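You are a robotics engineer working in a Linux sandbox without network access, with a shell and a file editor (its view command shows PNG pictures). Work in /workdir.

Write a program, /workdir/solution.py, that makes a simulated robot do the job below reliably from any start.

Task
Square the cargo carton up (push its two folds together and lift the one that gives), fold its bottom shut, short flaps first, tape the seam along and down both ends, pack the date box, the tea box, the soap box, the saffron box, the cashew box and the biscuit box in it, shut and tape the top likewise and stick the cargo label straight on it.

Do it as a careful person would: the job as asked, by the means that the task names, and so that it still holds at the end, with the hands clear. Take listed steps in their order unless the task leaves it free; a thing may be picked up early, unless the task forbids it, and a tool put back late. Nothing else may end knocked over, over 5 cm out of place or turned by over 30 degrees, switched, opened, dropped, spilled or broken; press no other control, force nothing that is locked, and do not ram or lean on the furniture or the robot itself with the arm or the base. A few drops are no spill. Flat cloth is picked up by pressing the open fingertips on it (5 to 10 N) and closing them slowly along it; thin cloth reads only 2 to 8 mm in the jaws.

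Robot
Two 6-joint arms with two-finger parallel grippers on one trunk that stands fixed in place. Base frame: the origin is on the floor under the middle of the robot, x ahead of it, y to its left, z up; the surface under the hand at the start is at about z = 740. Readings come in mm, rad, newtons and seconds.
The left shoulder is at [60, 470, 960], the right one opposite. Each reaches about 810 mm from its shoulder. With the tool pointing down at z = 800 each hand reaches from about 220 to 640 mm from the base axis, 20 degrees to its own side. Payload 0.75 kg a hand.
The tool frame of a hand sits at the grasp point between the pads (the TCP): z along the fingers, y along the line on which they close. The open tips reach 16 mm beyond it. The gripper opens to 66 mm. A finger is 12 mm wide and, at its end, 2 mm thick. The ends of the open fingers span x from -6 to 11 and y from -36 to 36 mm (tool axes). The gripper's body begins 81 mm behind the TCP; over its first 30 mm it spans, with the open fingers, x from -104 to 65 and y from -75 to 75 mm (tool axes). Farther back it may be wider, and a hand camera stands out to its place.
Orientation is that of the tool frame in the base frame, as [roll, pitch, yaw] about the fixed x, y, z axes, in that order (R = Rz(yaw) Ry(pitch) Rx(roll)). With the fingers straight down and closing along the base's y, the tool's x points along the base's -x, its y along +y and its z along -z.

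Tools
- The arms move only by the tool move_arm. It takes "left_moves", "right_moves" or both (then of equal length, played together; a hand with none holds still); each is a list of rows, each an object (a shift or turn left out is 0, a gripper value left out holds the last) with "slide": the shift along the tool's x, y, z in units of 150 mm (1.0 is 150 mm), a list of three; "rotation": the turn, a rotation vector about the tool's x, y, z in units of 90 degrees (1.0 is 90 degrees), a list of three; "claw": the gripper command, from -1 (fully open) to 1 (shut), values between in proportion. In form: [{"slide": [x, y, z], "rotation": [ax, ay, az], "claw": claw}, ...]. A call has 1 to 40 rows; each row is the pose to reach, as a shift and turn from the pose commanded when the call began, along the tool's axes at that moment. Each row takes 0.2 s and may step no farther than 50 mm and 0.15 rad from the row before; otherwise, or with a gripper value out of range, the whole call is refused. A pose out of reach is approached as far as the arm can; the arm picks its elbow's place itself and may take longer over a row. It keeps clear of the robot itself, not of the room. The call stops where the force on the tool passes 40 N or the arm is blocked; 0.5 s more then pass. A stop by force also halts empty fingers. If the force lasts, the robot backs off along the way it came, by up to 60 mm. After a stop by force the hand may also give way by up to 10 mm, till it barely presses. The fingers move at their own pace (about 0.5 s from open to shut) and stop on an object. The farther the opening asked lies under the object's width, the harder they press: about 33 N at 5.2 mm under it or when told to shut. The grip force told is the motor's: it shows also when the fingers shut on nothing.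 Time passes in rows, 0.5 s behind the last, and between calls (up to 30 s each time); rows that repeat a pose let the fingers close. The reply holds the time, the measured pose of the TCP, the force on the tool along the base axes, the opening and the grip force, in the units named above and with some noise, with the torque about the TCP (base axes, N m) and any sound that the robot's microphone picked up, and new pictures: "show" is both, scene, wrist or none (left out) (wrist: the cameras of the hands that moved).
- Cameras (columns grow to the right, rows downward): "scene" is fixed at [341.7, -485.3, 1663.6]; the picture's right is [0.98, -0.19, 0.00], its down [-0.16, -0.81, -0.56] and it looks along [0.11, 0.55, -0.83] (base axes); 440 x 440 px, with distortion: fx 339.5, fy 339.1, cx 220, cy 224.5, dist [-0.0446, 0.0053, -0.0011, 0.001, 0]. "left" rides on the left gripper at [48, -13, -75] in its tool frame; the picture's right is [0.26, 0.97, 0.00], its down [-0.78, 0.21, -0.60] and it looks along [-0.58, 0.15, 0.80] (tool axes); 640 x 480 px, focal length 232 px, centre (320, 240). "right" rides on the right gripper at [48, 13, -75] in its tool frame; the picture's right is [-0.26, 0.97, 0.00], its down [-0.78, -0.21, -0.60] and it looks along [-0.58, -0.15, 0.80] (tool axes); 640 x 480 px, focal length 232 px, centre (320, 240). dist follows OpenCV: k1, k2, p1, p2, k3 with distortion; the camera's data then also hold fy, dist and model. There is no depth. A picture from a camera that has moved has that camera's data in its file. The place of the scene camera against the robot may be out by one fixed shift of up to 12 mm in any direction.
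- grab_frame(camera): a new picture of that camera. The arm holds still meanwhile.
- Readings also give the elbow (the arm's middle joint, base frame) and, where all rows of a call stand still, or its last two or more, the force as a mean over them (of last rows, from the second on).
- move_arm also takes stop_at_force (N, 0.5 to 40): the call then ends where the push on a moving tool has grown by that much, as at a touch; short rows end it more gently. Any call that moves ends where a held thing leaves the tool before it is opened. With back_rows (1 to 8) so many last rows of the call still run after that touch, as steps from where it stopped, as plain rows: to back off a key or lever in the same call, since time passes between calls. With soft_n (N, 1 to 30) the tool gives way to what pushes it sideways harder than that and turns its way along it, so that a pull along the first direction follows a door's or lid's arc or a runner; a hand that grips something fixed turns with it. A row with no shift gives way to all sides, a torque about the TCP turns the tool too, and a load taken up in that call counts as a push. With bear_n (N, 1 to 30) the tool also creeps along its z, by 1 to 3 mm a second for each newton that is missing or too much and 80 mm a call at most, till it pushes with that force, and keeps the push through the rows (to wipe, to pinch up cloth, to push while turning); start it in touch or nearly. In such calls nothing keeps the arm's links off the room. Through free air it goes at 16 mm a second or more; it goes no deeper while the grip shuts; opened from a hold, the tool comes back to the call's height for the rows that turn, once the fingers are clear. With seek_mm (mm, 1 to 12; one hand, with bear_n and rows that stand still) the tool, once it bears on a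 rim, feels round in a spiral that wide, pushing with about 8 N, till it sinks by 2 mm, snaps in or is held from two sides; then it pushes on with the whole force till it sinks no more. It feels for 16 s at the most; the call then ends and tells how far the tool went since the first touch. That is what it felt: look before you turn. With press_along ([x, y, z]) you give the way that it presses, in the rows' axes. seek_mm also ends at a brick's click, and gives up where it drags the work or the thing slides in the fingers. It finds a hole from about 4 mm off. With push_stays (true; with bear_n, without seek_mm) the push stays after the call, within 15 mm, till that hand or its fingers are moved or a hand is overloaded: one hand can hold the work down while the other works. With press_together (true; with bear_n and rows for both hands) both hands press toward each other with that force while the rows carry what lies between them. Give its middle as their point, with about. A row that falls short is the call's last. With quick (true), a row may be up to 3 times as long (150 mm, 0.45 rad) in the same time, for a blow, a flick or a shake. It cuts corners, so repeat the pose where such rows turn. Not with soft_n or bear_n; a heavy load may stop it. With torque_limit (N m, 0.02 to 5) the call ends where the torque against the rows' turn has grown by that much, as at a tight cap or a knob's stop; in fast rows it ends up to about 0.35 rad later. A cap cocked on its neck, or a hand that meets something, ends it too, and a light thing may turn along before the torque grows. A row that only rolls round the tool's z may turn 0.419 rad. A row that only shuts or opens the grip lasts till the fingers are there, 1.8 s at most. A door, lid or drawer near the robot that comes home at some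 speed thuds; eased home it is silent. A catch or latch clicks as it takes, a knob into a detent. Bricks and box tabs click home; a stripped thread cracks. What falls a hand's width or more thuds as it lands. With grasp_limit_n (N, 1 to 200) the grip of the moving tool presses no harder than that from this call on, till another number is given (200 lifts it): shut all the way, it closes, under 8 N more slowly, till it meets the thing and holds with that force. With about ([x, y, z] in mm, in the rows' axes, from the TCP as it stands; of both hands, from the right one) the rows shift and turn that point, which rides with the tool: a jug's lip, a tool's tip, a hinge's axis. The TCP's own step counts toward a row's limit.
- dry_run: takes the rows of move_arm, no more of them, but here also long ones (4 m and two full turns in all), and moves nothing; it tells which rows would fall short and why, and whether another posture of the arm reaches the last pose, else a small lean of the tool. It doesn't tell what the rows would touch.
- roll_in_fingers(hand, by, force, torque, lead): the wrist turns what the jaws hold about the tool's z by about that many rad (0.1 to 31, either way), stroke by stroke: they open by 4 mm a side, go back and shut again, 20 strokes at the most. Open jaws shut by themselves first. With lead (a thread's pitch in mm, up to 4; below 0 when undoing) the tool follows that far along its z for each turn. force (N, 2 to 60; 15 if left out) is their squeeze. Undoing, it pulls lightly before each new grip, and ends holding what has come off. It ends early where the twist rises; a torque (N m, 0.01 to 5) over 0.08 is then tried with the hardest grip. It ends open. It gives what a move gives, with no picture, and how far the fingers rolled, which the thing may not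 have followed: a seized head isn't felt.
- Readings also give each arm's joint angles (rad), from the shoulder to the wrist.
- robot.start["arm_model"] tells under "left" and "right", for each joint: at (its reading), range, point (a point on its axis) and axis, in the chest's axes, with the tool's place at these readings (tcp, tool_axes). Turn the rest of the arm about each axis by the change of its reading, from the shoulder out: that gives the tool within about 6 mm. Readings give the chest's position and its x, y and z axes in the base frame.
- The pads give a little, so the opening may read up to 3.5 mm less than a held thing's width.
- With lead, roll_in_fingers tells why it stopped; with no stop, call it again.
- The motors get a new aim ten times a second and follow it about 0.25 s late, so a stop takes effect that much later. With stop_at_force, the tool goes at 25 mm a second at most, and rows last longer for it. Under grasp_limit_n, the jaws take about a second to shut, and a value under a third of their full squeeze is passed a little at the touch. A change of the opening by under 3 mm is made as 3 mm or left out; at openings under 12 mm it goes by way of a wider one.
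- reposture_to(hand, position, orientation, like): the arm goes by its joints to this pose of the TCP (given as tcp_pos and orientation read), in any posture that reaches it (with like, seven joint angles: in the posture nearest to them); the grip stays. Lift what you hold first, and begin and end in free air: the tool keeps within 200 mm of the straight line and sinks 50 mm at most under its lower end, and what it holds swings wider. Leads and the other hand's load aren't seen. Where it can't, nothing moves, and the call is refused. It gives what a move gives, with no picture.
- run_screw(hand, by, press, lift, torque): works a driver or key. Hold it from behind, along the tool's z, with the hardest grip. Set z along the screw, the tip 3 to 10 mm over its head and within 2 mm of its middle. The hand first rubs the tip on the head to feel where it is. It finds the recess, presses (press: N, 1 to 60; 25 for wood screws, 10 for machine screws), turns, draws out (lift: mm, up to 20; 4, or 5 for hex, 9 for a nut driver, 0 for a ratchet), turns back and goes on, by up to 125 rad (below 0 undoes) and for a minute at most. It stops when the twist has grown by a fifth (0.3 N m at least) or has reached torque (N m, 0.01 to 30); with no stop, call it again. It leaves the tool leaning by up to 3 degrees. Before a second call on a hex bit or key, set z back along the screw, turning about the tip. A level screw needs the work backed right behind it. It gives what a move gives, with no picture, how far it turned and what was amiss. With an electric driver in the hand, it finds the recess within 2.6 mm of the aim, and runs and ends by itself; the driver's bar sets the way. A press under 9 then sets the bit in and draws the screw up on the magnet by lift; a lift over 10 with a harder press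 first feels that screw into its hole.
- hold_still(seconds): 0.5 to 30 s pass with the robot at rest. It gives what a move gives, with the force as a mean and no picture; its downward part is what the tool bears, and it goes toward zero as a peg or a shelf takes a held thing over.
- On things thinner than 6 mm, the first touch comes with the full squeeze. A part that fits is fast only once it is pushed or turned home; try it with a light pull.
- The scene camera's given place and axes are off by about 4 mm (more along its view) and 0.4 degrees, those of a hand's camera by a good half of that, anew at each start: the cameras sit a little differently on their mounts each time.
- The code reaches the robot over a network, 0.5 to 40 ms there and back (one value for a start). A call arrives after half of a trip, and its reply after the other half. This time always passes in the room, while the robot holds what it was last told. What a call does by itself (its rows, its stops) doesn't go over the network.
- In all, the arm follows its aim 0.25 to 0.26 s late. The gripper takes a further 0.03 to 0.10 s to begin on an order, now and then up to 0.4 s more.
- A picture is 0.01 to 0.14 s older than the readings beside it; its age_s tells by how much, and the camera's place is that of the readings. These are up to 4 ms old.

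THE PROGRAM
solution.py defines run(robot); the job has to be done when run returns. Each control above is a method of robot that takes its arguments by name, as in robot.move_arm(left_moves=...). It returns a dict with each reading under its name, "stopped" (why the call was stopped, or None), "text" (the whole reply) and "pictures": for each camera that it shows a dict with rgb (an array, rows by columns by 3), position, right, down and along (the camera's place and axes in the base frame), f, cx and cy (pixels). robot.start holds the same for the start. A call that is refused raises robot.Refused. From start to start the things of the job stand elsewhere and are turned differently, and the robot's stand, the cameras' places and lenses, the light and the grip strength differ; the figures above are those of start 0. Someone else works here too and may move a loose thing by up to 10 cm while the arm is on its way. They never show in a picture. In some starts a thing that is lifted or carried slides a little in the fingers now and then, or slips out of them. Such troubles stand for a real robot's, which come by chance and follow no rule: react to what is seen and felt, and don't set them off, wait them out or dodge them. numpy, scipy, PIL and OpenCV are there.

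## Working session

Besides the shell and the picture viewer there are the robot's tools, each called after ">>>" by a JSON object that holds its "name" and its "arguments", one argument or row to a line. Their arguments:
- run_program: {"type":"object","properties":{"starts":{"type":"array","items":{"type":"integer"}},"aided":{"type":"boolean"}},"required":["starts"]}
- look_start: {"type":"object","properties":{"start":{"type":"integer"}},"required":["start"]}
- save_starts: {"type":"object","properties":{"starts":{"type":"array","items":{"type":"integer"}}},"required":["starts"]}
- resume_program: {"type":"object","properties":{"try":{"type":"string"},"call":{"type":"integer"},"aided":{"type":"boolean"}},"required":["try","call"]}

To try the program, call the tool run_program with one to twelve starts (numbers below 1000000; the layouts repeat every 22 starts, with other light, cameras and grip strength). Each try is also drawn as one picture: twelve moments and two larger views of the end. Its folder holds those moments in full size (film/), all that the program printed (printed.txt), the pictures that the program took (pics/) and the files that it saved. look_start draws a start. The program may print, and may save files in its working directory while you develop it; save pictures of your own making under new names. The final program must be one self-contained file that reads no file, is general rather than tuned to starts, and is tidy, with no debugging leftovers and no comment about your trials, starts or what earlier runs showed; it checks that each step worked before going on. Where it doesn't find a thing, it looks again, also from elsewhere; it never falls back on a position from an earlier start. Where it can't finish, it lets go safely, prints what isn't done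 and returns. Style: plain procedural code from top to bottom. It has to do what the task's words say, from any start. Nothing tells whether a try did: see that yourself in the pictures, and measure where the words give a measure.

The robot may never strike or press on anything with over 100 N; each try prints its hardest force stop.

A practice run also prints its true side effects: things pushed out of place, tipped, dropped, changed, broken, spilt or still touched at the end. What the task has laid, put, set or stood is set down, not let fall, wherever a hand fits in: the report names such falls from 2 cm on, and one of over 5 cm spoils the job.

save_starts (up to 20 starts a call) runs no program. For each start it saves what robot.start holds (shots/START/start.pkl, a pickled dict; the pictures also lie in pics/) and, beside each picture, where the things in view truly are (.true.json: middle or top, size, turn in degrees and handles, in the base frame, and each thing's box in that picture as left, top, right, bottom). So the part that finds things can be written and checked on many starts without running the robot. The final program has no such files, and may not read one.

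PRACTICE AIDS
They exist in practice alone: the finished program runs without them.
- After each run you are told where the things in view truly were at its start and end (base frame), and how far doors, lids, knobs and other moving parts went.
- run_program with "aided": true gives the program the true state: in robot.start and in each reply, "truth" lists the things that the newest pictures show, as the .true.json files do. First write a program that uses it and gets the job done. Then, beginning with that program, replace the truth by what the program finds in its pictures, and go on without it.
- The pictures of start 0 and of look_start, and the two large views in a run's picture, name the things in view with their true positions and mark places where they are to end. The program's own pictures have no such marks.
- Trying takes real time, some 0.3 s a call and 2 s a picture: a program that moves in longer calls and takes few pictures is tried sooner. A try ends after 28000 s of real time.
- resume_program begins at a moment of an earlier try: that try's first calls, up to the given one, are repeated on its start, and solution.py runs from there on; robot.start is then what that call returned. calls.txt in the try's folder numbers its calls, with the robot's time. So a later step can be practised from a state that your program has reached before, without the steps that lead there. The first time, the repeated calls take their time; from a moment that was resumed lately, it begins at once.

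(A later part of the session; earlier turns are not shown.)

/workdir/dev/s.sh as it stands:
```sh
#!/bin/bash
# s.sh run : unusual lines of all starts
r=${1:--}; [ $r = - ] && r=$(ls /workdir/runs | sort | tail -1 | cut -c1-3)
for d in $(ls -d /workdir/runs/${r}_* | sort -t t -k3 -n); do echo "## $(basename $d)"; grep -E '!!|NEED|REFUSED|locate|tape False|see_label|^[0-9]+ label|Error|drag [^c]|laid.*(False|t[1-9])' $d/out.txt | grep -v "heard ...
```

```bash
cd /workdir; dev/s.sh 090 200; cat runs/090_start56/out.txt | cut -c1-220 | head -80
```

```text
## 090_start46
51 locate gun [ 645.3 -345.3   65.2] off inf err [6.6 2.2 0.2] calls 0
123 !! shut_flaps/trap_short_flaps:1358 stopped in row 13 (left hand): LEFT 
149 locate gun [ 641.  -346.5   65.1] off 4 err [2.3 1.1 0.1] calls 2
159 !! lay_tape/travel/emulate:2089 None heard: thud
161 !! DROP lay_tape/travel/emulate:2090 4 31 [ 628.5 -409.9  944.5]
161 NEED tape_seam/lay_tape/need:1991 the tape gun slipped
170 locate gun [ 640.6 -362.6   98.2] off 60 err [-0.6  0.5  1.2] calls 2
178 tape False [0.0, 0.0, 0.0, 0.0, 0.03, 0.0, 0.01, 0.0, 0.0, 0.0, 0.0, 0.0, 0.0, 0.0]
178 drag gun [ 640.6 -362.6   98.2] [ 580.6 -362.6   98.2]
183 locate gun [ 641.8 -361.1   97.5] off 2 err [-0.8  1.5  0.5] calls 2
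192 locate gun [ 599.5 -367.2   78.2] off 28 err [ 0.5  1.1 -0.8] calls 2
197 locate gun [ 599.5 -367.1   79. ] off 1 err [2.4 1.2 0. ] calls 2
239 !! DROP put_gun_down/travel/emulate:2090 4 40 [ 248.6   -1.2 1200.8]
245 locate gun [342.7 -23.3  71.8] off 90 err [ 1.5  1.8 -0.2] calls 2
253 tape False [0.73, 0.0, 0.88, 0.91, 0.0, 0.91, 0.91, 0.0, 0.91, 0.89, 0.0, 0.87, 0.91, 0.0]
253 drag gun [342.7 -23.3  71.8] [262.7  76.7  71.8]
261 !! slide_gun/drag/drag:1093 None right hand OOR: row 1 (row 1: the arm would meet the other arm; short by 18.0 mm and 0.0 rad)
265 locate gun [267.3  79.9  72.4] off 6 err [4.4 5.9 1.4] calls 2
265 drag gun [267.3  79.9  72.4] [267.3  99.9  72.4]
267 !! come_over/travel/travel:481 None right hand OOR: row 18 (row 18: the arm would meet the other arm; short by 29.0 mm and 0.052 rad)
268 !! come_over/travel/travel:481 None right hand OOR: row 1 (row 1: the arm would meet the other arm; short by 13.0 mm and 0.017 rad)
269 !! come_over/travel/travel:481 None right hand OOR: row 1 (row 1: the arm would meet the other arm; short by 13.0 mm and 0.017 rad)
269 NEED travel/travel/need:1991 the right arm is held up
## 090_start53
51 locate gun [ 630.4 -330.4   80.1] off inf err [7.3 4.  0.1] calls 0
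120 !! shut_flaps/trap_short_flaps:1358 stopped in row 13 (left hand): LEFT 
153 !! lay_tape/travel/emulate:2089 None heard: thud
155 !! DROP lay_tape/travel/emulate:2090 3 29 [ 637.6 -390.9  930.9]
155 NEED tape_seam/lay_tape/need:1991 the tape gun slipped
162 locate gun [ 647.7 -336.4  105.5] off 64 err [0.8 3.3 0.5] calls 0
170 tape False [0.0, 0.0, 0.0, 0.0, 0.03, 0.0, 0.0, 0.0, 0.0, 0.0, 0.0, 0.0, 0.0, 0.0]
170 drag gun [ 647.7 -336.4  105.5] [ 607.7 -336.4  105.5]
179 locate gun [ 621.1 -327.5  120.3] off 22 err [0.3 3.9 0.3] calls 0
179 drag gun [ 621.1 -327.5  120.3] [ 561.1 -327.5  120.3]
188 drag gun [ 563.1 -328.6  120.1] [ 563.1 -328.6   84.1]
197 locate gun [ 576.2 -326.5   80.9] off 14 err [ 2.9  3.  -0.1] calls 0
204 !! tape_seam/take_gun:1481 stopped in row 4 (right hand): LEFT 
251 !! put_gun_down/travel/emulate:2089 None heard: thud, thud
253 !! DROP put_gun_down/travel/emulate:2090 4 43 [ 250.2   28.3 1177.2]
284 locate gun [206.7 150.5 273.3] off inf err [-26.4  41.9  -3.7] calls 27
292 tape False [0.78, 0.0, 0.91, 0.91, 0.0, 0.91, 0.91, 0.37, 0.91, 0.91, 0.67, 0.91, 0.91, 0.43]
292 drag gun [206.7 150.5 273.3] [136.8 146.6 273.3]
294 !! come_over/travel/travel:481 None right hand OOR: row 4 (row 4: the arm would meet the other arm; short by 14.0 mm and 0.017 rad)
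295 !! come_over/travel/travel:481 None right hand OOR: row 1 (row 1: the arm would meet the other arm; short by 35.0 mm and 0.017 rad)
296 !! come_over/travel/travel:481 None right hand OOR: row 1 (row 1: the arm would meet the other arm; short by 30.0 mm and 0.017 rad)
296 NEED travel/travel/need:1991 the right arm is held up
## 090_start55
51 locate gun [ 618.3 -334.8   68.1] off inf err [8.2 3.6 0.1] calls 0
52 locate soap [417.8 324.1  88.4] off inf err [ 7.8 -0.7  1.4] calls 0
52 locate saffron [371.3 470.2  91. ] off inf err [7.3 0.4 1. ] calls 0
151 !! lay_tape/travel/emulate:2089 None heard: thud
153 !! DROP lay_tape/travel/emulate:2090 4 30 [ 608.3 -403.2  943.3]
153 NEED tape_seam/lay_tape/need:1991 the tape gun slipped
160 locate gun [ 667.7 -325.9  109.6] off 91 err [-1.5  3.5 -0.4] calls 0
168 tape False [0.0, 0.0, 0.0, 0.0, 0.03, 0.0, 0.03, 0.0, 0.0, 0.0, 0.0, 0.0, 0.0, 0.0]
168 drag gun [ 667.7 -325.9  109.6] [ 607.7 -285.9  109.6]
177 locate gun [ 623.2 -294.6  101.8] off 19 err [ 0.7  3.7 -0.2] calls 0
177 drag gun [ 623.2 -294.6  101.8] [ 563.2 -314.6  101.8]
186 locate gun [ 584.1 -314.5   86.6] off 26 err [ 2.   4.4 -0.4] calls 0
229 !! put_gun_down/travel/emulate:2089 None heard: snap, thud
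231 !! DROP put_gun_down/travel/emulate:2090 6 53 [ 277.1    7.9 1251. ]
235 locate gun [303.9  71.1  51.9] off 92 err [  24.5 -116.3   83.9] calls 0
243 tape False [0.69, 0.05, 0.91, 0.91, 0.0, 0.91, 0.91, 0.25, 0.91, 0.91, 0.87, 0.89, 0.91, 0.22]
243 drag gun [303.9  71.1  51.9] [343.9 191.1  51.9]
249 locate gun [309.   69.3  51.6] off 5 err [7.  3.2 0.6] calls 2
254 !! slide_gun/drag/drag:1093 None right hand OOR: row 3 (row 3: the arm would meet the other arm; short by 17.0 mm and 0.017 rad)
256 NEED travel/route/need:1991 the right arm has no free way
## 090_start56
51 locate gun [ 529.8 -388.9  102.9] off inf err [-7.4  3.4 -0.1] calls 0
51 locate label [ 312.3 -324.8   29.5] off inf err [-6.6  3.5 -0.5] calls 0
52 locate saffron [563.5 470.   83.2] off inf err [11.6 -0.8  0.2] calls 0
52 locate cashew [471.6 311.1  93.9] off inf err [ 8.7  1.3 -0.1] calls 0
52 locate biscuit [620.7 350.2  20.5] off inf err [ 8.8 -0.6 -1.5] calls 0
136 !! shut_flaps/trap_short_flaps:1358 stopped in row 13 (left hand): LEFT 
137 !! shut_flaps/trap_short_flaps:1358 stopped in row 1 (left hand): LEFT 
138 !! shut_flaps/trap_short_flaps:1358 stopped in row 1 (left hand): LEFT 
139 !! shut_flaps/trap_short_flaps:1358 stopped in row 1 (left hand): LEFT 
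140 !! shut_flaps/trap_short_flaps:1358 stopped in row 1 (left hand): LEFT 
141 !! shut_flaps/trap_short_flaps:1358 stopped in row 1 (left hand): LEFT 
142 !! shut_flaps/trap_short_flaps:1358 stopped in row 1 (left hand): LEFT 
143 !! shut_flaps/trap_short_flaps:1358 stopped in row 1 (left hand): LEFT 
144 !! shut_flaps/trap_short_flaps:1358 stopped in row 1 (left hand): LEFT 
171 locate gun [ 526.1 -390.3  102.9] off 4 err [-11.1   2.   -0.1] calls 2
182 !! DROP lay_tape/travel/emulate:2090 3 25 [ 583.8 -447.2  938.3]
182 NEED tape_seam/lay_tape/need:1991 the tape gun slipped
189 locate gun [ 580.9 -417.7  117.2] off 54 err [-7.4  1.4  0.2] calls 0
197 tape False [0.0, 0.0, 0.0, 0.0, 0.0, 0.0, 0.0, 0.0, 0.0, 0.0, 0.0, 0.0, 0.0, 0.0]
197 drag gun [ 580.9 -417.7  117.2] [ 500.9 -397.7  117.2]
202 locate gun [ 575.8 -418.8  117.1] off 5 err [-12.6   0.2   0.1] calls 2
211 locate gun [ 499.  -397.4  123.3] off 6 err [-12.2   1.9   0.3] calls 2
211 drag gun [ 499.  -397.4  123.3] [ 439.  -397.4  123.3]
216 locate gun [ 499.1 -397.1  123.1] off 0 err [-12.5   1.7   0.1] calls 2
223 locate gun [ 447.3 -395.   126.2] off 9 err [-11.5   2.9   0.2] calls 0
226 locate gun [ 447.9 -395.2  126.5] off 1 err [-10.3   3.3   0.5] calls 0
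264 !! put_gun_down/travel/emulate:2089 None heard: snap, thud
266 !! DROP put_gun_down/travel/emulate:2090 4 41 [ 273.3   14.4 1170.4]
297 NEED locate/locate/need:1991 the gun is nowhere to be seen
## 090_start57
151 !! lay_tape/travel/emulate:2089 None heard: thud
153 !! DROP lay_tape/travel/emulate:2090 3 29 [ 630.4 -406.6  938.5]
153 NEED tape_seam/lay_tape/need:1991 the tape gun slipped
162 locate gun [ 638.3 -332.7   60.9] off 56 err [ 3.7  3.7 -0.1] calls 2
170 tape False [0.0, 0.0, 0.0, 0.0, 0.0, 0.06, 0.02, 0.0, 0.04, 0.0, 0.0, 0.0, 0.0, 0.0]
213 !! DROP put_gun_down/travel/emulate:2090 4 37 [ 253.9   -4.6 1196.4]
244 NEED locate/locate/need:1991 the gun is nowhere to be seen
## 090_start58
152 !! lay_tape/travel/emulate:2089 None heard: thud
154 !! DROP lay_tape/travel/emulate:2090 4 31 [ 549.4 -362.7  947.3]
154 NEED tape_seam/lay_tape/need:1991 the tape gun slipped
163 locate gun [ 567.2 -300.8   31.1] off 78 err [-2.  -2.1  0.1] calls 2
171 tape False [0.0, 0.0, 0.0, 0.0, 0.04, 0.0, 0.0, 0.0, 0.0, 0.0, 0.0, 0.0, 0.0, 0.0]
176 locate gun [ 569.4 -299.7   31.5] off 2 err [ 0.7 -1.6  0.5] calls 2
217 !! DROP put_gun_down/travel/emulate:2090 4 41 [ 258.    29.9 1156.3]
248 NEED locate/locate/need:1991 the gun is nowhere to be seen
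## 090_start59
51 locate gun [ 526.7 -330.9   81.2] off inf err [11.1  5.5  1.2] calls 0
143 locate gun [ 523.3 -331.5   80.9] off 3 err [7.1 4.9 0.9] calls 0
151 !! lay_tape/travel/emulate:2089 None heard: thud
153 !! DROP lay_tape/travel/emulate:2090 4 30 [ 555.  -404.8  946.2]
153 NEED tape_seam/lay_tape/need:1991 the tape gun slipped
162 locate gun [ 594.3 -386.7   10.7] off 126 err [13.8  0.2  1.7] calls 2
170 tape False [0.0, 0.0, 0.0, 0.0, 0.02, 0.0, 0.03, 0.0, 0.0, 0.0, 0.0, 0.0, 0.0, 0.0]
170 drag gun [ 594.3 -386.7   10.7] [ 594.3 -386.7   31.7]
175 locate gun [ 592.1 -387.8   10.4] off 2 err [11.4 -0.2  1.4] calls 2
184 locate gun [ 591.8 -389.    27.3] off 5 err [11.4  2.1  1.3] calls 2
189 locate gun [ 590.4 -391.9   28.2] off 3 err [11.2 -2.2  2.2] calls 2
228 !! put_gun_down/travel/emulate:2089 None heard: snap, thud
230 !! DROP put_gun_down/travel/emulate:2090 4 42 [ 256.8   19.4 1158.7]
236 locate gun [563.1 -14.9  72.5] off inf err [358.1  -3.1 -10.5] calls 2
244 tape False [0.89, 0.04, 0.86, 0.91, 0.35, 0.91, 0.91, 0.91, 0.91, 0.91, 0.9, 0.69, 0.91, 0.0]
244 drag gun [563.1 -14.9  72.5] [629.8 -36.   72.5]
274 locate gun [ 524.2 -100.4   56.4] off 95 err [284.5 -80.1 -26.6] calls 27
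274 drag gun [ 524.2 -100.4   56.4] [ 582.5 -139.2   56.4]
304 locate gun [ 453.5 -170.2  216. ] off 188 err [346.7  41.6 -48. ] calls 27
304 drag gun [ 453.5 -170.2  216. ] [ 412.4 -113.5  216. ]
327 locate gun [ 428.8 -128.   223.6] off inf err [310.7  32.3 -39.4] calls 20
327 drag gun [ 428.8 -128.   223.6] [ 477.1 -178.7  223.6]
358 locate gun [489.7 -73.9 223.6] off 81 err [371.5  87.5 -39.4] calls 28
358 drag gun [489.7 -73.9 223.6] [ 538.  -124.6  223.6]
388 NEED locate/locate/need:1991 the gun is nowhere to be seen
## 090_start60
51 locate gun [ 558.4 -346.6   70.7] off inf err [6.3 4.2 0.7] calls 0
52 locate biscuit [718.2 407.4  63.6] off inf err [ 1.4  7.9 -0.4] calls 0
153 !! lay_tape/travel/emulate:2089 None heard: thud
155 !! DROP lay_tape/travel/emulate:2090 4 30 [ 563.1 -419.   939.3]
155 NEED tape_seam/lay_tape/need:1991 the tape gun slipped
162 locate gun [ 627.5 -357.9  119.1] off 92 err [-1.3  3.2  0.1] calls 0
170 tape False [0.0, 0.0, 0.0, 0.0, 0.0, 0.01, 0.02, 0.0, 0.0, 0.0, 0.0, 0.0, 0.0, 0.0]
170 drag gun [ 627.5 -357.9  119.1] [ 567.5 -317.9  119.1]
175 locate gun [ 625.3 -358.2  119.2] off 2 err [-3.3  3.1  0.2] calls 2
182 drag gun [ 568.7 -318.1  113.9] [ 528.7 -318.1  113.9]
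191 locate gun [ 544.8 -306.7  126.7] off 23 err [-3.1  4.3  0.7] calls 0
191 drag gun [ 544.8 -306.7  126.7] [ 484.8 -306.7  126.7]
200 drag gun [ 487.2 -305.1  131.6] [ 487.2 -305.1   95.6]
209 locate gun [ 487.7 -301.6   97. ] off 4 err [-2.6  7.   0. ] calls 0
252 !! DROP put_gun_down/travel/emulate:2090 4 42 [ 269.    29.  1156.7]
283 NEED locate/locate/need:1991 the gun is nowhere to be seen
## 090_start61
154 !! lay_tape/travel/emulate:2089 None heard: thud
156 !! DROP lay_tape/travel/emulate:2090 3 28 [ 633.7 -403.7  939. ]
156 NEED tape_seam/lay_tape/need:1991 the tape gun slipped
163 locate gun [ 625.7 -350.5   99.6] off 46 err [-0.7  2.3  0.6] calls 0
171 tape False [0.0, 0.0, 0.0, 0.0, 0.01, 0.0, 0.0, 0.0, 0.0, 0.0, 0.0, 0.0, 0.0, 0.0]
171 drag gun [ 625.7 -350.5   99.6] [ 585.7 -310.5   99.6]
180 locate gun [ 598.9 -309.6   91.5] off 16 err [ 0.5  4.8 -0.5] calls 0
180 drag gun [ 598.9 -309.6   91.5] [ 558.9 -309.6   91.5]
194 locate gun [ 556.4 -309.6   92.1] off 1 err [0.1 4.1 0.1] calls 2
235 !! DROP put_gun_down/travel/emulate:2090 4 36 [ 292.4   66.3 1173.9]
266 locate gun [211.4 251.7 273.1] off inf err [-93.9 327.8 -18.9] calls 27
274 tape False [0.6, 0.0, 0.91, 0.88, 0.01, 0.91, 0.91, 0.66, 0.91, 0.53, 0.87, 0.83, 0.0, 0.91]
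274 drag gun [211.4 251.7 273.1] [141.5 248.  273.1]
276 !! come_over/travel/travel:481 None right hand OOR: row 8 (row 8: the arm would meet the other arm; short by 22.0 mm and 0.035 rad)
277 !! come_over/travel/travel:481 None right hand OOR: row 1 (row 1: the arm would meet the other arm; short by 32.0 mm and 0.017 rad)
278 !! come_over/travel/travel:481 None right hand OOR: row 1 (row 1: the arm would meet the other arm; short by 32.0 mm and 0.035 rad)
278 NEED travel/travel/need:1991 the right arm is held up
279 !! let_go:1925 None left hand OOR: row 1 (row 1: the arm would meet the other arm; short by 4.0 mm and 0.017 rad)
## 090_start62
54 locate cashew [612.8 310.5  98.1] off inf err [ 0.4  3.5 -0.9] calls 2
155 !! lay_tape/travel/emulate:2089 None heard: thud
157 !! DROP lay_tape/travel/emulate:2090 3 28 [ 546.  -426.8  934.2]
157 NEED tape_seam/lay_tape/need:1991 the tape gun slipped
164 locate gun [ 523.  -361.8  104.7] off 18 err [-2.1  3.  -0.3] calls 0
172 tape False [0.0, 0.0, 0.0, 0.0, 0.01, 0.0, 0.02, 0.0, 0.0, 0.0, 0.0, 0.0, 0.0, 0.0]
177 locate gun [ 522.1 -361.5  104.9] off 1 err [-2.6  3.6 -0.1] calls 2
216 !! put_gun_down/travel/emulate:2089 None heard: snap, thud
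218 !! DROP put_gun_down/travel/emulate:2090 4 42 [ 249.5   24.  1171.1]
222 locate gun [ 258.7 -120.7  266. ] off 164 err [ 16.7 -64.1 -54. ] calls 0
230 drag gun [ 258.7 -120.7  266. ] [ 258.7 -160.7  266. ]
239 locate gun [ 261.2 -158.2  261.1] off 6 err [-1.9 -4.6  0.1] calls 0
239 drag gun [ 261.2 -158.2  261.1] [ 261.2 -158.2  282.1]
249 !! come_over/travel/travel:481 None right hand OOR: row 15 (row 15: the arm would meet the robot's body; short by 17.0 mm and 0.087 rad)
253 !! tape_seam/take_gun:1474 None right hand OOR: row 2 (row 2: the arm would meet the robot's body; short by 9.0 mm and 0.017 rad)
254 !! tape_seam/take_gun:1475 None right hand OOR: row 1 (row 1: the arm would meet the robot's body; short by 6.0 mm and 0.017 rad)
256 NEED tape_seam/take_gun/need:1991 a pose is out of reach
## 090_start63
51 locate gun [ 642.3 -406.9   80.7] off inf err [8.5 5.  0.7] calls 0
141 drag gun [ 642.3 -406.9   80.7] [ 642.3 -406.9   59.7]
150 locate gun [ 638.8 -405.7   61.9] off 4 err [7.6 4.1 0.9] calls 0
153 locate gun [ 639.8 -405.    62.2] off 1 err [9.2 4.6 1.2] calls 0
161 !! lay_tape/travel/emulate:2089 None heard: thud
163 !! DROP lay_tape/travel/emulate:2090 4 31 [ 627.7 -459.6  943.9]
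163 NEED tape_seam/lay_tape/need:1991 the tape gun slipped
170 locate gun [ 630.3 -404.5   92. ] off 51 err [5.3 5.  1. ] calls 0
178 tape False [0.0, 0.0, 0.0, 0.0, 0.0, 0.0, 0.01, 0.0, 0.0, 0.0, 0.0, 0.0, 0.0, 0.0]
178 drag gun [ 630.3 -404.5   92. ] [ 590.3 -404.5   92. ]
181 locate gun [ 629.8 -403.7   92.1] off 1 err [5.1 5.9 1.1] calls 0
187 locate gun [ 610.2 -407.9   76.1] off 26 err [7.1 4.9 1.1] calls 0
190 locate gun [ 610.6 -408.4   76.1] off 1 err [7.5 4.4 1.1] calls 0
228 !! put_gun_down/travel/emulate:2089 None heard: thud, thud, thud
230 !! DROP put_gun_down/travel/emulate:2090 5 44 [ 257.2   16.9 1192.8]
261 locate gun [ 552.8 -189.8   -7.6] off inf err [ 192.7 -273.9   30.4] calls 27
269 tape False [0.63, 0.45, 0.91, 0.9, 0.01, 0.91, 0.91, 0.0, 0.91, 0.91, 0.4, 0.91, 0.91, 0.0]
269 drag gun [ 552.8 -189.8   -7.6] [ 543.5 -259.2   -7.6]
300 locate gun [ 603.7 -188.8    2.2] off 52 err [ 247.1 -294.6   40.2] calls 27
300 drag gun [ 603.7 -188.8    2.2] [ 606.4 -258.7    2.2]
328 locate gun [ 616.  -172.5    9.6] off 22 err [ 264.5 -293.9   47.6] calls 25
328 drag gun [ 616.  -172.5    9.6] [ 627.7 -241.5    9.6]
358 locate gun [ 606.7 -148.7    5.2] off 26 err [ 252.  -260.9   43.2] calls 27
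358 drag gun [ 606.7 -148.7    5.2] [ 613.1 -218.5    5.2]
388 NEED locate/locate/need:1991 the gun is nowhere to be seen
## 090_start66
142 drag gun [ 716.  -354.9   91.8] [ 656.  -354.9   91.8]
151 drag gun [ 653.3 -358.3   89.2] [ 613.3 -358.3   89.2]
160 locate gun [ 628.8 -358.6   80. ] off 18 err [-3.5  3.   0. ] calls 0
171 !! lay_tape/travel/emulate:2089 None heard: thud
173 !! DROP lay_tape/travel/emulate:2090 3 29 [ 641.7 -427.2  938.5]
173 NEED tape_seam/lay_tape/need:1991 the tape gun slipped
180 locate gun [ 650.2 -350.6   68.1] off 56 err [3.5 0.9 3.1] calls 0
188 tape False [0.0, 0.0, 0.0, 0.0, 0.0, 0.0, 0.01, 0.0, 0.0, 0.0, 0.0, 0.0, 0.0, 0.0]
231 !! DROP put_gun_down/travel/emulate:2090 4 42 [ 270.5   26.5 1158.6]
262 locate gun [584.5 -42.8  66.4] off inf err [ 215.1 -182.6  -79.6] calls 27
270 drag gun [584.5 -42.8  66.4] [648.6 -70.8  66.4]
291 locate gun [163. 161. -70.] off 488 err [-256.1  247.7  -39. ] calls 18
291 drag gun [163. 161. -70.] [ 97.2 137.1 -70. ]
292 !! come_over/travel/travel:481 None right hand OOR: row 24 (row 24: the arm would meet the robot's body; short by 17.0 mm and 0.052 rad)
293 !! come_over/travel/travel:481 None right hand OOR: row 1 (row 1: the arm would meet the robot's body; short by 30.0 mm and 0.105 rad)
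294 !! come_over/travel/travel:481 None right hand OOR: row 1 (row 1: the arm would meet the robot's body; short by 29.0 mm and 0.105 rad)
294 NEED travel/travel/need:1991 the right arm is held up
0 == survey 0 s
38 gauge [2.1 9.2 0. ]
51 locate gun [ 529.8 -388.9  102.9] off inf err [-7.4  3.4 -0.1] calls 0
51 locate label [ 312.3 -324.8   29.5] off inf err [-6.6  3.5 -0.5] calls 0
52 locate saffron [563.5 470.   83.2] off inf err [11.6 -0.8  0.2] calls 0
52 locate cashew [471.6 311.1  93.9] off inf err [ 8.7  1.3 -0.1] calls 0
52 locate biscuit [620.7 350.2  20.5] off inf err [ 8.8 -0.6 -1.5] calls 0
52 == square 104 s
52 drag carton [373.9  67.8  13.7] [480.  90.   0.]
64 locate carton [480.5  84.   -0.2] off 6 err [106.6  16.2 -14.2] calls 0
69 see open_tube [483.5  -0.8 745. ] 90 skew 89 [] moved 4 err [ 3.2  0.4 -0.2] 0.2 true wall [2.0] tilt 0 
87 see open_tube [477.9  14.6 828.4] 90 skew -3 [] moved 85 err [ 0.  -1.8 -0.2] 0.0 true wall [92.1] tilt 0 
87 == stand 184 s
92 see carry_by_flap [470.9  17.6 828.5] 90 skew -2 [] moved 8 err [-7.   3.4 -0.2] -0.3 true wall [92.1] tilt 0 
103 see carry_by_flap [386.  -30.8 876.8] 146 skew 4 [-1  1 -3 -2] moved 16 err [-7.3  6.3  0.8] -0.6 true wall [85.9] tilt 90 
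107 see carry_by_flap [385.9 -30.8 876.8] 147 skew 4 [ 1  3 -2 -1] moved 0 err [-7.4  6.3  0.8] -0.5 true wall [85.9] tilt 90 
117 see carry_by_flap [403.4 -40.1 876.8] 146 skew 6 [-1  2  0 -2] moved 4 err [-7.8  5.2  0.8] -0.6 true wall [85.1] tilt 90 
117 == shut1 229 s
122 see fold_short_flaps [407.7 -43.8 876.8] 147 skew 7 [ 2  2  3 -1] moved 6 err [-3.4  1.6  0.8] -0.1 true wall [85.1] tilt 90 
133 see trap_short_flaps [413.  -38.4 876.8] 148 skew 2 [49 -3 95  1] moved 8 err [ 2.9  3.7 -1.2] 2.3 true wall [87.9] tilt 90 lb60 rb112
136 !! shut_flaps/trap_short_flaps:1358 stopped in row 13 (left hand): the held thing left the tool; the commanded pose is now the measured one 
137 !! shut_flaps/trap_short_flaps:1358 stopped in row 1 (left hand): the held thing left the tool; the commanded pose is now the measured one 
138 !! shut_flaps/trap_short_flaps:1358 stopped in row 1 (left hand): the held thing left the tool; the commanded pose is now the measured one 
139 !! shut_flaps/trap_short_flaps:1358 stopped in row 1 (left hand): the held thing left the tool; the commanded pose is now the measured one 
140 !! shut_flaps/trap_short_flaps:1358 stopped in row 1 (left hand): the held thing left the tool; the commanded pose is now the measured one 
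141 !! shut_flaps/trap_short_flaps:1358 stopped in row 1 (left hand): the held thing left the tool; the commanded pose is now the measured one 
142 !! shut_flaps/trap_short_flaps:1358 stopped in row 1 (left hand): the held thing left the tool; the commanded pose is now the measured one 
143 !! shut_flaps/trap_short_flaps:1358 stopped in row 1 (left hand): the held thing left the tool; the commanded pose is now the measured one 
144 !! shut_flaps/trap_short_flaps:1358 stopped in row 1 (left hand): the held thing left the tool; the commanded pose is now the measured one 
150 see fold_second_long_flap [414.5 -45.8 876.8] 147 skew 1 [90 -2 90 40] moved 8 err [ 1.5  1.9 -0.2] -0.1 true wall [87.7] tilt 90 bb38 lb88 rb89
159 see fold_first_long_flap [414.  -52.3 876.8] 147 skew 3 [90 90 90 23] moved 6 err [-0.5  2.5  0.8] -0.0 true wall [87.8] tilt 90 fb90 bb20 lb90 ft3 rb90
166 see shut_flaps [412.3 -53.8 876.8] 146 skew 1 [88 56 88 54] moved 2 err [-0.9  1.   0.8] -1.1 true wall [87.9] tilt 90 fb53 bb53 lb89 rb89
166 == tape1 334 s
171 locate gun [ 526.1 -390.3  102.9] off 4 err [-11.1   2.   -0.1] calls 2
178 gun [-1.  -3.2 -1.3  1.2 -0.   4.4] score 0.65 gap 22 [4.4 6.5 1. ]
182 !! DROP lay_tape/travel/emulate:2090 3 25 [ 583.8 -447.2  938.3]
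182 NEED tape_seam/lay_tape/need:1991 the tape gun slipped
189 locate gun [ 580.9 -417.7  117.2] off 54 err [-7.4  1.4  0.2] calls 0
196 see tape_holds [414.8 -54.2 876.8] 146 skew 4 [88 55 88 55] moved 3 err [-2.8  3.9  0.8] -1.3 true wall [87.9] tilt 90 fb53 bb53 lb89 rb89
197 tape False [0.0, 0.0, 0.0, 0.0, 0.0, 0.0, 0.0, 0.0, 0.0, 0.0, 0.0, 0.0, 0.0, 0.0]
197 drag gun [ 580.9 -417.7  117.2] [ 500.9 -397.7  117.2]
202 locate gun [ 575.8 -418.8  117.1] off 5 err [-12.6   0.2   0.1] calls 2
211 locate gun [ 499.  -397.4  123.3] off 6 err [-12.2   1.9   0.3] calls 2
211 drag gun [ 499.  -397.4  123.3] [ 439.  -397.4  123.3]
216 locate gun [ 499.1 -397.1  123.1] off 0 err [-12.5   1.7   0.1] calls 2
223 locate gun [ 447.3 -395.   126.2] off 9 err [-11.5   2.9   0.2] calls 0
226 locate gun [ 447.9 -395.2  126.5] off 1 err [-10.3   3.3   0.5] calls 0
232 gun [-1.1 -4.6 -1.3 -1.8  0.1  3.4] score 0.68 gap 22 [7.8 5.5 2.7]
235 gun [-0.3 -5.3 -0.9 -1.6 -0.1  4.1] score 0.63 gap 22 [7.8 2.6 5.9]
238 see lay_tape [412.9 -52.7 876.8] 146 skew 3 [88 53 88 50] moved 2 err [-2.8  4.   0.8] -0.9 true wall [87.9] tilt 90 fb53 bb53 lb89 rb89
244 see lay_tape [410.  -57.8 876.8] 144 skew 3 [90 90 90 90] moved 6 err [-5.6  3.3  0.8] -2.6 true wall [87.7] tilt 90 fb90 bb90 lb90 rb89
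245 roll [-136  -52   80    8] [-129    1  -51] F [-6 -5 -3] rip 
246 roll [-129   -5   78    8] [-121   -4    0] F [-3  6 -5] riprip 
247 roll [-103   22   78] [-103   -1   22] F [-1 -7  0]  
248 gun [-0.5 -4.7 -1.2 -0.8  0.   5. ] score 0.62 gap 22 [7.8 3.  4.6]
249 roll [-102   14   78    0    9] [-102    3    8] F [-1 -1  6]  
250 roll [15  8 80  3  9] [21  2  9] F [ 0 -4  5] ripripriprip 
253 gun [-0.  -5.7 -0.9 -0.9  0.1  5. ] score 0.66 gap 22 [7.2 3.1 2.8]
254 roll [104   6  38   2   8] [107   3   2] F [-4  5 -2] ripripriprip 
256 roll [114   4  38   4   7] [128   3   2] F [0 1 0]  
257 roll [141 -16  39   2] [148   1 -16] F [ 0 -1 -2]  
258 roll [136 -18  38  -9] [117   4 -13] F [ 3  1 -3]  
259 roll [117 -62  38  -9   1] [116   4 -63] F [13 -5 -3] rip 
260 roll [157 -74  70] [163   1 -70] F [-2  4 -4]  
261 roll [175 -20  75] [175   2 -19] F [-3  6 -7]  
264 !! put_gun_down/travel/emulate:2089 None heard: snap, thud
266 !! DROP put_gun_down/travel/emulate:2090 4 41 [ 273.3   14.4 1170.4]
297 NEED locate/locate/need:1991 the gun is nowhere to be seen
303 == end 669 s, cpu 143
```

```bash
cd /workdir; cat src/p3.py src/p4.py src/p9.py; sed -n 380,400p src/p1.py
```

```text
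# ---------------------------------------------------------------- finding the things

# for each way that a thing may lie: what the pictures show of it, its colours and their least share, its masks and its headings
THINGS = {name: [(box_blocks(size), (name,), 0.14, on_table, range(0, 180, 10)) for size in ((a, b, c), (a, c, b))] for name, (a, b, c) in BOXES.items()}
THINGS['gun'] = ([(gun_blocks(HANDLE + HUB_FACE), ('red',), 0.6, red_on_rest, range(0, 360, 10))]
                 + [(gun_blocks(HANDLE + ROLL + NOSE, lie), ('red', 'brown'), 0.6, gun_on_table, range(0, 360, 10)) for lie in (1, 2)])
THINGS['label'] = [(LABEL, ('white',), 0.3, white_on_rest, range(-60, 61, 10))]
THINGS['leaflet'] = [(LEAFLET, ('white',), 0.14, white_on_table, range(-40, 41, 5))]
THINGS['carton'] = [(flat_blocks(FLAT_SKEW), ('brown',), 0.14, card_on_table, range(-50, 51, 3))]
STANCES = [(81, 3, 128, -67, 40, -98), (72, -4, 130, -58, 29, -105), (28, -10, 143, 85, 27, -39), (-36, -31, 149, 56, 89, 14),
           (31, -15, 147, 88, 26, 90), (-3, 34, 83, 58, 91, 129), (79, 29, 87, -48, 61, 64), (68, 10, 117, -54, 37, 63)]
HAND_DOUBT = [2, 1.5, 1.5, 4, 4, 4, 1.5, 1.5, 1.5, 0.2, 0.2, 0.2]
SCENE_DOUBT = [7, 7, 7, 0.3, 0.3, 0.3]


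def beside(place, x, y, z):
    """A point given from a place on the table."""
    return np.array([place[0], place[1], TABLE]) + rz(place[2]) @ [x, y, z]


def blocks_of(name, place):
    lie = LIE.get(name, 0)
    if name == 'gun':
        return placed(gun_blocks(HANDLE + ROLL[::3] + NOSE, lie), place)
    return placed(THINGS[name][lie][0] + (FEEDER if name == 'label' else []), place)


def note_place(name, place):
    PLACE[name], ROOM[name] = np.array(place[:3], float), blocks_of(name, place)


def note_carton(**news):
    CARTON.update(news)
    ROOM['carton'] = carton_blocks(**CARTON)


def calibrate():
    """Work out the offsets of joints and cameras from views of the flat carton."""
    def offsets(values):
        return {'left': values[3:15], 'right': values[15:27], 'scene': values[27:]}

    flat = blocks, _, _, masks, _ = THINGS['carton'][0]
    for hand in HANDS[::-1]:
        park(hand)
    for _ in range(3):
        views = shoot('scene')
        place = find(views, *flat)[1]
        for hand in HANDS:
            for stance in STANCES:
                play({hand: route(hand, np.array(stance, float), 66)}, {hand: 66}, free=True)
                views += shoot(hand)
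            park(hand)
        if norm(find(shoot('scene'), *flat, place)[1] - place) > 4:
            continue
        values = fit(views, lambda v: placed(blocks, v), np.r_[place, np.zeros(30)], [30, 30, 6] + 2 * HAND_DOUBT + SCENE_DOUBT,
                     masks, (60, 40, 25, 10, 4, 3), 12.0, lambda v: [camera(view, offsets(v)) for view in views])
        CAL.update(offsets(values))
        for hand in HANDS:
            resync(hand)
        if all(agreement([view for view in views if view['name'] == name], placed(blocks, values), masks) > 0.75 for name in CAL):
            note_place('carton', values)
            return
    need(False, 'the views of the flat carton do not agree')


def sweep(hand, variant=0):
    """Views of the hand's half of the table."""
    views = []
    for x in (260, 440, 620):
        spot = np.array([x, -MIRROR[hand] * (380, 200, 520)[variant], TABLE])
        views += look(hand, spot + [(320 - x) * 0.6, 0, 340], spot, (0, 1, 0))
    return views


def look_at(hand, name, place):
    """A near view of a thing from above."""
    spot = np.mean([c for c, _, _ in blocks_of(name, place)[:2]], 0)
    towards = (SHOULDER[hand] - spot) * [0.2, 0.2, 0]
    return look(hand, spot + towards + (260 if name == 'gun' else 210) * UP, spot, rz(place[2])[:, 0])


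def recognise(name, views, near):
    """Score, place and lie of a thing in the views."""
    others = [b for other in THINGS if other != name for b in ROOM.get(other, ())]
    best = find(views, *THINGS[name][0], near, others) + (0,)
    for lie in range(1, len(THINGS[name])):
        if best[0] < 0.8:
            score, place = find(views, *THINGS[name][lie], near, others)
            best = max(best, (score - 0.05, place, lie), key=lambda x: x[0])
    return best


def locate(name, hand, views=()):
    """Find a thing in the views, or else in new ones from nearer and from elsewhere. Tells how far it was off."""
    known, lay = PLACE.get(name), LIE.get(name, 0)
    finds = [recognise(name, views, known)]
    for attempt in range(6):
        score, place, LIE[name] = finds[-1]
        if score > 0.6:
            break
        views = sweep(hand, attempt // 2) + shoot('scene') if attempt % 2 else look_at(hand, name, place)
        finds.append(recognise(name, views, known if attempt % 2 else place))
    score, place, LIE[name] = max(finds, key=lambda x: x[0])
    need(score > 0.42, 'the %s is nowhere to be seen' % name)
    if known is not None:
        place[2] = known[2] + wrap(place[2] - known[2], 180 if name in BOXES else 360)
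    note_place(name, place)
    return np.inf if known is None or LIE[name] != lay else norm(place - known)


def come_over(name, paths, gap):
    """Bring the hands to the starts of their paths and look again. Tells whether the thing still lies where it was."""
    for hand, path in paths.items():
        travel(hand, *path, gap=gap)
    hover = aim_of(hand)
    if locate(name, hand, shoot('scene', *paths)) > 13:
        return False
    PLACE.setdefault(name + ' at first', PLACE[name])
    if aim_of(hand) is not hover:
        travel(hand, *path, gap=gap)
    return missed(hand) < 15


def survey():
    for hand in HANDS:
        ARM[hand] = {}
        carry(hand)
        resync(hand)
    ROOM['table'] = [block((700, 0, TABLE - 20), np.eye(3), (500, 900, 20))]
    ROOM['unseen'] = [block((700, 0, TABLE), np.eye(3), (500, 900, 80))]
    ROOM['leaflet'] = [block((900, 0, TABLE), np.eye(3), (240, 340, 270))]
    calibrate()
    views = sweep('left') + sweep('right') + shoot('scene')
    score, place = find(views, *THINGS['leaflet'][0])
    if score > 0.35:
        note_place('leaflet', place)
    for name in ('gun', 'label'):
        locate(name, 'right', views)
    park('right')
    for name in BOXES:
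        locate(name, 'left', views)
    del ROOM['unseen']


def see_carton(lies=False):
    """Bring the carton's place and skew up to date, searching for it if need be. Tells the angles of the upper flaps."""
    old = dict(CARTON)

    def state(values):
        if lies:
            return dict(old, **dict(zip(('middle', 'axes', 'skew'), lying(*values[:4]))))
        return dict(old, middle=np.r_[values[:2], old['middle'][2]], axes=rz(values[2]), skew=values[3], upper=values[4:])

    def model(values):
        return carton_blocks(**state(values))

    braced = max(old['upper'][0], old['upper'][2], *old['lower']) > 75
    if lies:
        guess, doubt = np.r_[PLACE['carton'], old['skew']], [20, 20, 6, 20]
    else:
        guess = np.r_[old['middle'][:2], heading(old['axes']), 0 if braced else old['skew'], old['upper']]
        doubt = [20, 20, 6, 1.5 if braced else 6] + [8 if angle < 80 else 1 for angle in old['upper']]

    def fitted(skew=None):
        start = guess.copy()
        if skew is not None:
            start[3] = skew
            shape = [(c - TABLE * UP, R, half) for c, R, half in model(np.r_[0, 0, 0, start[3:]])]
            start[:3] = search(views, shape, lambda view: colour(view, 'brown') - colour(view, 'table'),
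                               guess[2] + np.arange(-48, 49, 6), guess[:2], (160, 160))
        values = fit(views, model, start, doubt, card_in_room, (20, 10, 5, 3))
        return agreement(views, model(values), card_in_room), values

    views = [without_loads(view) for view in shoot('scene', *HANDS)]
    for attempt in range(3):
        score, values = fitted()
        if score < 0.75:
            score, values = max([(score, values)] + [fitted(skew) for skew in ((0, 30, 60, FLAT_SKEW) if lies else (guess[3],))], key=lambda x: x[0])
        if score > 0.62:
            PLACE['carton'] = values[:3]
            note_carton(**dict(state(values), upper=old['upper']))
            return values[4:]
        for hand in HANDS:
            if attempt < 2 and not len(ARM[hand]['held']) and not norm(aim_of(hand)[2]):
                views += map(without_loads, look(hand, old['middle'] + [-100 * attempt, -220 * MIRROR[hand], 300], old['middle']))
    need(False, 'the carton is not to be seen as it should be')


def lack_of_room(hand, poses, gap, without=(), wanted=12):
    """How badly the poses suit an arm: zero if it follows them at ease and keeps clear of the room."""
    run = best_run(hand, poses)[1]
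    if run is None:
        return 1000.0
    stretch = max(norm(turn_of(pose[1].T @ eased(hand, pose)[1])) for pose in poses)
    return strain(run) + 2 * stretch + sum(max(0, wanted - room_for(hand, q, gap, without + HANDS)) for q in run)


def crowding(blocks, wanted=15, own='carton'):
    """By how much the blocks of a thing come too near to the other things."""
    others = BEAM + [b for name, thing in ROOM.items() if name not in (own, 'table') for b in thing]
    return max(0, wanted - min(distances(points_of(blocks, (-1, 1), 3), others).min(), distances(points_of(others, (-1, 1), 3), blocks).min()))


# ---------------------------------------------------------------- squaring the carton and standing it up

ON_FLAPS, ON_BOTTOM = TABLE + 136.8, TABLE + 52.5   # the height of the carton's middle
WORK_PLACE, PACK_PLACE = (399, -40, 146), (398, 10, 90)


def drag(name, goal, spots, force, gap=66):
    """Slide a thing over the table; spots tells where each hand's fingertips press on it or, with no force, push at it."""
    start = PLACE[name]

    def press(hand, slant, share, lift=0, push=0):
        way = beside(start, *spots[hand]) - SHOULDER[hand]
        place = start + (goal - start) * share
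        axes = tilted(atan2(way[1], way[0]) + (place[2] - start[2]) / 2 + slant[1], slant[0])
        pull = unit(beside(goal, *spots[hand]) - beside(start, *spots[hand])) * min(share, 0.4)
        return at(beside(place, *spots[hand]) + lift * UP, axes, TIP, push * (pull - UP))

    def cost(hand, slant):
        poses = [press(hand, slant, 0, 50)] + [press(hand, slant, share) for share in (0, 0.25, 0.5, 0.75, 1)]
        return slant[0] / 50 + abs(slant[1]) / 10 + lack_of_room(hand, poses, gap, (name, 'table'))

    slants = {hand: min([(tilt, swing) for tilt in range(10, 71, 5) for swing in (0, -20, 20)], key=lambda s: cost(hand, s)) for hand in spots}

    def station(*where):
        return {hand: press(hand, slants[hand], *where) for hand in spots}

    if not come_over(name, {hand: [station(0, 50)[hand], station(0)[hand], station(1)[hand]] for hand in spots}, gap):
        return
    glide_both([station(0, 12)], free=True)
    glide_both([station(0), station(0, 0, force)], step=5)
    glide_both([station(0.5, 0, force), station(1, 0, force), station(1), station(1, 12)], step=8)
    glide_both([station(1, 70)], step=20, free=True)
    note_place(name, goal)
    locate(name, list(spots)[-1], shoot('scene', *spots))


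def better_place(name, near, cost, turns):
    """The place, not far from near and with a clear way from there, at which a thing costs least to take."""
    def total(goal):
        return cost(goal) + abs(goal[2] - near[2]) / 10 + 2 * sum(crowding(blocks_of(name, near + (goal - near) * share), 4, name) for share in (0.3, 0.6, 1))

    return cheapest([near + [x, y, angle] for x in range(-200, 101, 20) for y in range(-120, 121, 20) for angle in turns], near, total, 25)


def left_fold(place, y, z, push=NO_PUSH, tilt=28):
    """Shut fingertips beside the lying carton's left fold."""
    return at(beside(place, 0, 125 + y, z), tilted(place[2] - 90, tilt, -90), TIP, rz(place[2]) @ push)


def right_fold(place, angle, y=0, z=0, push=NO_PUSH):
    """Shut fingertips in the right fold when its wall has risen by angle."""
    point = beside(place, 0, y - 120 - 170 * cos(angle), z + 1.5 + 170 * sin(angle))
    return at(point, tilted(place[2] + 90, np.interp(angle, [0, 90, 140], [26, 42, 36]), 90), TIP, rz(place[2]) @ push)


def pinch(middle, axes, skew, back=0):
    """The left hand's hold on the long bottom flap of side 3."""
    return at(middle + axes @ (side_of(skew, 3)[0] + 112 * UP), axes @ frame((-sin(18), 0, -cos(18)), (1, 0, 0)), (2, 0, back))


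def in_the_middle(place):
    """Where the open carton gets to when it is pushed sideways to the middle of the table."""
    return np.r_[beside(place, 0, min(0, 10 - place[1]), 0)[:2], place[2]]


def squaring_cost(place):
    middle = in_the_middle(place)
    arc = [right_fold(place, 0, -16), right_fold(place, 45), right_fold(place, 88), right_fold(middle, 88), right_fold(middle, 138)]
    cost = crowding(placed(flat_blocks(FLAT_SKEW), place), 10) + crowding(placed(flat_blocks(-45), middle), 10)
    cost += lack_of_room('left', [left_fold(place, 3, 0), left_fold(place, -15, 52, tilt=50)], 0, ('carton', 'table')) + lack_of_room('right', arc, 0, ('carton', 'table'))
    return cost + lack_of_room('left', [pinch(*lying(*middle, 0), back) for back in (60, 0)], 36, ('carton',), 16)


def make_room():
    """Slide the flat carton to where both folds can be got at and it can be opened past square."""
    for _ in range(3):
        start = PLACE['carton']
        places = [start] + [np.array([x, y, a], float) for x in range(420, 541, 20) for y in range(50, 171, 20) for a in (-12, 0, 12)]
        costs = [squaring_cost(place) + norm(place - start) / 40 for place in places]
        goal = places[int(np.argmin(costs))]
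        if costs[0] < min(costs) + 3 or norm(goal - start) < 8:
            return
        drag('carton', goal, {'left': (0, 60, 9), 'right': (0, -210, 13)}, 6)


def table_under(hand, pose):
    """Press on the table at a pose and tell by how much the hand's height reads too high there."""
    glide(hand, moved(pose, 8 * UP), step=10, free=True)
    glide(hand, pose, pose[:2] + (-5 * UP,), step=3)
    return pose_of(hand)[0][2] - pose[0][2]


def open_tube(higher):
    """Push the folds together till the right one gives, lift it and fold the carton over past square."""
    place, start = PLACE['carton'], max(2, 90 - CARTON['skew'])
    flat = start < 8
    arc = [right_fold(place, a) for a in np.linspace(start, 88, 5)] + [right_fold(in_the_middle(place), a) for a in (88, 113, 138)]
    travel('left', left_fold(place, 3, 50), left_fold(place, 3, 0), left_fold(in_the_middle(place), 0, 52, tilt=50), gap=0)
    travel('right', right_fold(place, start, -22, 50), *arc, gap=0)
    see_carton(lies=True)
    if norm(PLACE['carton'] - place) > 8:
        return
    place = PLACE['carton']
    low = table_under('left', left_fold(place, 3, 0))
    high = higher + (table_under('right', right_fold(place, 0, -16, -1.5)) if flat else 0)
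    glide('right', right_fold(place, start, -16, high + 4 * flat), step=4)
    glide('right', right_fold(place, start, -10, high), step=3, free=True)
    place = np.r_[beside(place, 0, 4, 0)[:2], place[2]]

    def squeeze(angle, force):
        way = unit([0, 240 + 170 * cos(angle), -170 * sin(angle)])
        return {'left': left_fold(place, -1, low, -force * way - 3 * UP),
                'right': right_fold(place, angle, -2, high * max(0, 1 - angle / 30), force * way)}

    def prop(angle, down):
        return {'left': left_fold(place, -2 - 52 * cos(angle) / sin(angle), 52, (0, -3, 0), 50),
                'right': right_fold(place, angle, -2, push=(0, 3, -down))}

    ramp_up = ((2, 0), (2, 6), (2, 14), (8, 18), (14, 18), (20, 15), (30, 12), (45, 8), (60, 6), (68, 5))
    glide_both([squeeze(start, 0)] + [squeeze(angle, force) for angle, force in ramp_up if angle >= start] + [prop(74, 3), prop(84, 3)], step=5)
    place = in_the_middle(place)
    glide_both([prop(84, 3), prop(96, 8)], step=8)
    glide_both([{'left': left_fold(place, 40, 70, tilt=50), 'right': right_fold(place, 100, push=-8 * UP)}], step=6)
    glide('left', left_fold(place, 90, 150), left_fold(place, 205, 200), step=20, free=True)
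    glide('right', *[right_fold(place, angle, push=-np.interp(angle, [100, 125], [8, 3]) * UP) for angle in range(102, 139, 6)], step=6)
    wait(6)
    glide('right', *[right_fold(place, angle, z=(138 - angle) / 4) for angle in range(130, 79, -10)], step=8)
    glide('right', right_fold(place, 80, -50, 70), step=20, free=True)
    PLACE['carton'] = place
    note_carton(skew=5)
    see_carton(lies=True)


def square():
    make_room()
    note_carton(**dict(zip(('middle', 'axes', 'skew'), lying(*PLACE['carton'], FLAT_SKEW))), upper=(0,) * 4, lower=(0,) * 4)
    for higher in (0, 0, 2, -2, 4):
        open_tube(higher)
        if abs(CARTON['skew']) < 15:
            return
    need(False, 'the carton does not stay open')


def find_fallen_carton():
    """See whether the carton has come to lie or to stand, and where."""
    park('left')
    views = shoot('scene') + look('left', CARTON['middle'] + [-80, 180, 330], CARTON['middle'])
    on_side = find(views, flat_blocks(5), ('brown',), 0.14, card_in_room, range(-80, 81, 5))
    on_flaps = find(views, carton_blocks((ON_FLAPS - TABLE) * UP, np.eye(3), 5), ('brown',), 0.14, card_in_room, range(55, 235, 5))
    place = PLACE['carton'] = max(on_side, on_flaps, key=lambda x: x[0])[1]
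    note_carton(middle=np.r_[place[:2], ON_FLAPS], axes=rz(place[2]), skew=5)
    see_carton(lies=on_side[0] > on_flaps[0])


def carry_by_flap(goal, lift):
    """Take the open carton by a flap and stand it at goal with its bottom up."""
    skew = CARTON['skew']
    start, end = at(CARTON['middle'], CARTON['axes']), at(np.r_[goal[:2], ON_FLAPS], rz(goal[2]))
    way = [between(moved(start, lift * UP), moved(end, min(lift, 55) * UP), k / 8) for k in range(9)]
    poses = [pinch(*pose[:2], skew) for pose in [start] + way + [end]]
    hover = pinch(*start[:2], skew, 60)
    travel('left', hover, *poses, gap=36)
    see_carton(lies=start[1][2, 2] < 0.5)
    if norm(CARTON['middle'] - start[0]) > 15:
        return
    poses[0] = pinch(CARTON['middle'], CARTON['axes'], CARTON['skew'])
    settle('left')
    glide('left', poses[0])
    grip('left', 0)
    if gap_of('left') < 0.4:
        grip('left', 36)
        glide('left', hover)
        return
    ARM['left']['taken'] = poses[0]
    carry('left', [(0, 0, 0, 1)], 1.3, (0, -87, 112))
    held = glide('left', *poses[1:-1], step=10) and glide('left', moved(poses[-1], 10 * UP), step=8)
    carry('left')
    if held:
        glide('left', moved(poses[-1], -2 * UP), step=4)
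    grip('left', 36)
    glide('left', moved(aim_of('left'), -60 * aim_of('left')[1][:, 2]), free=True)
    note_carton(middle=end[0], axes=end[1])
    if held:
        see_carton()
    else:
        find_fallen_carton()


def off_from(goal):
    """How far the carton is from a place; a degree counts as 3 mm."""
    return norm(np.r_[CARTON['middle'][:2] - goal[:2], 3 * wrap(heading(CARTON['axes']) - goal[2])])


def free_place(x, y, angle):
    """The place near x, y at which the standing carton keeps clear of the other things."""
    places = [np.array([x + dx, y + dy, angle], float) for dx in (0, -10, 10, 20) for dy in range(-40, 61, 10)]
    return min(places, key=lambda place: norm(place - [x, y, angle]) / 4
               + crowding(carton_blocks(np.r_[place[:2], ON_FLAPS], rz(angle), 0), 22))


def stand_up():
    goal = free_place(*WORK_PLACE)
    park('right')
    for _ in range(5):
        stands = CARTON['axes'][2, 2] > 0.5
        if stands and off_from(goal) < 16:
            return
        carry_by_flap(goal, 15 if stands else 90)
    need(False, 'the carton does not stand where it can be worked on')


# ---------------------------------------------------------------- the job

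def let_go():
    """Put back what the hands hold, open them and draw them away."""
    for hand in HANDS:
        try:
            resync(hand)
            if len(ARM[hand]['held']):
                travel(hand, moved(ARM[hand]['taken'], 80 * UP), ARM[hand]['taken'])
                glide(hand, ARM[hand]['taken'], step=6)
            carry(hand)
            grip(hand, min(66, gap_of(hand) + 20))
            draw_back(hand)
            park(hand)
        except Exception as trouble:
            print('The %s hand is not drawn away: %s' % (hand, trouble))


STEPS = [('finding the things', survey), ('squaring the carton', square), ('standing it bottom up', stand_up),
         ('shutting the bottom', shut_flaps), ('taping the bottom', tape_seam), ('turning it over', turn_over),
         ('packing', pack), ('turning it for shutting', slide_carton), ('shutting the top', shut_flaps), ('taping the top', tape_seam),
         ('labelling', label_carton), ('putting the tape gun back', return_gun)]


def run(robot):
    LINK.update(robot=robot, reply=robot.start)
    for number, (_, step) in enumerate(STEPS):
        try:
            step()
        except Exception as trouble:
            print('Stopped, as %s. Not done: %s.' % (trouble, ', '.join(name for name, _ in STEPS[number:])))
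            let_go()
            return
    for hand in HANDS:
        park(hand)
    print('The carton is packed, taped and labelled.')
    LINK['reply'] = LINK['robot'].hold_still(seconds=seconds)


def settle(*hands):
    """Trim out what is left of the miss of hands that are in free air."""
    for _ in range(2):
        off = [hand for hand in hands if norm(pose_of(hand)[0] - aim_of(hand)[0]) > 2
               or norm(turn_of(pose_of(hand)[1].T @ aim_of(hand)[1])) > 0.6]
        if not off:
            return
        for hand in off:
            anchor(hand)
        play({hand: [aim_of(hand)] for hand in off}, free=True)


def carry(hand, balls=(), weight=0.0, lever=(0, 0, 0), pivot=TIP):
    """Note what a hand holds: balls (x, y, z, radius) round it, its weight and its working point, in the tool's frame."""
    ARM[hand].update(held=np.array(balls, float).reshape(-1, 4), weight=weight, lever=np.array(lever, float), pivot=pivot)


# ---------------------------------------------------------------- routes clear of the room
```

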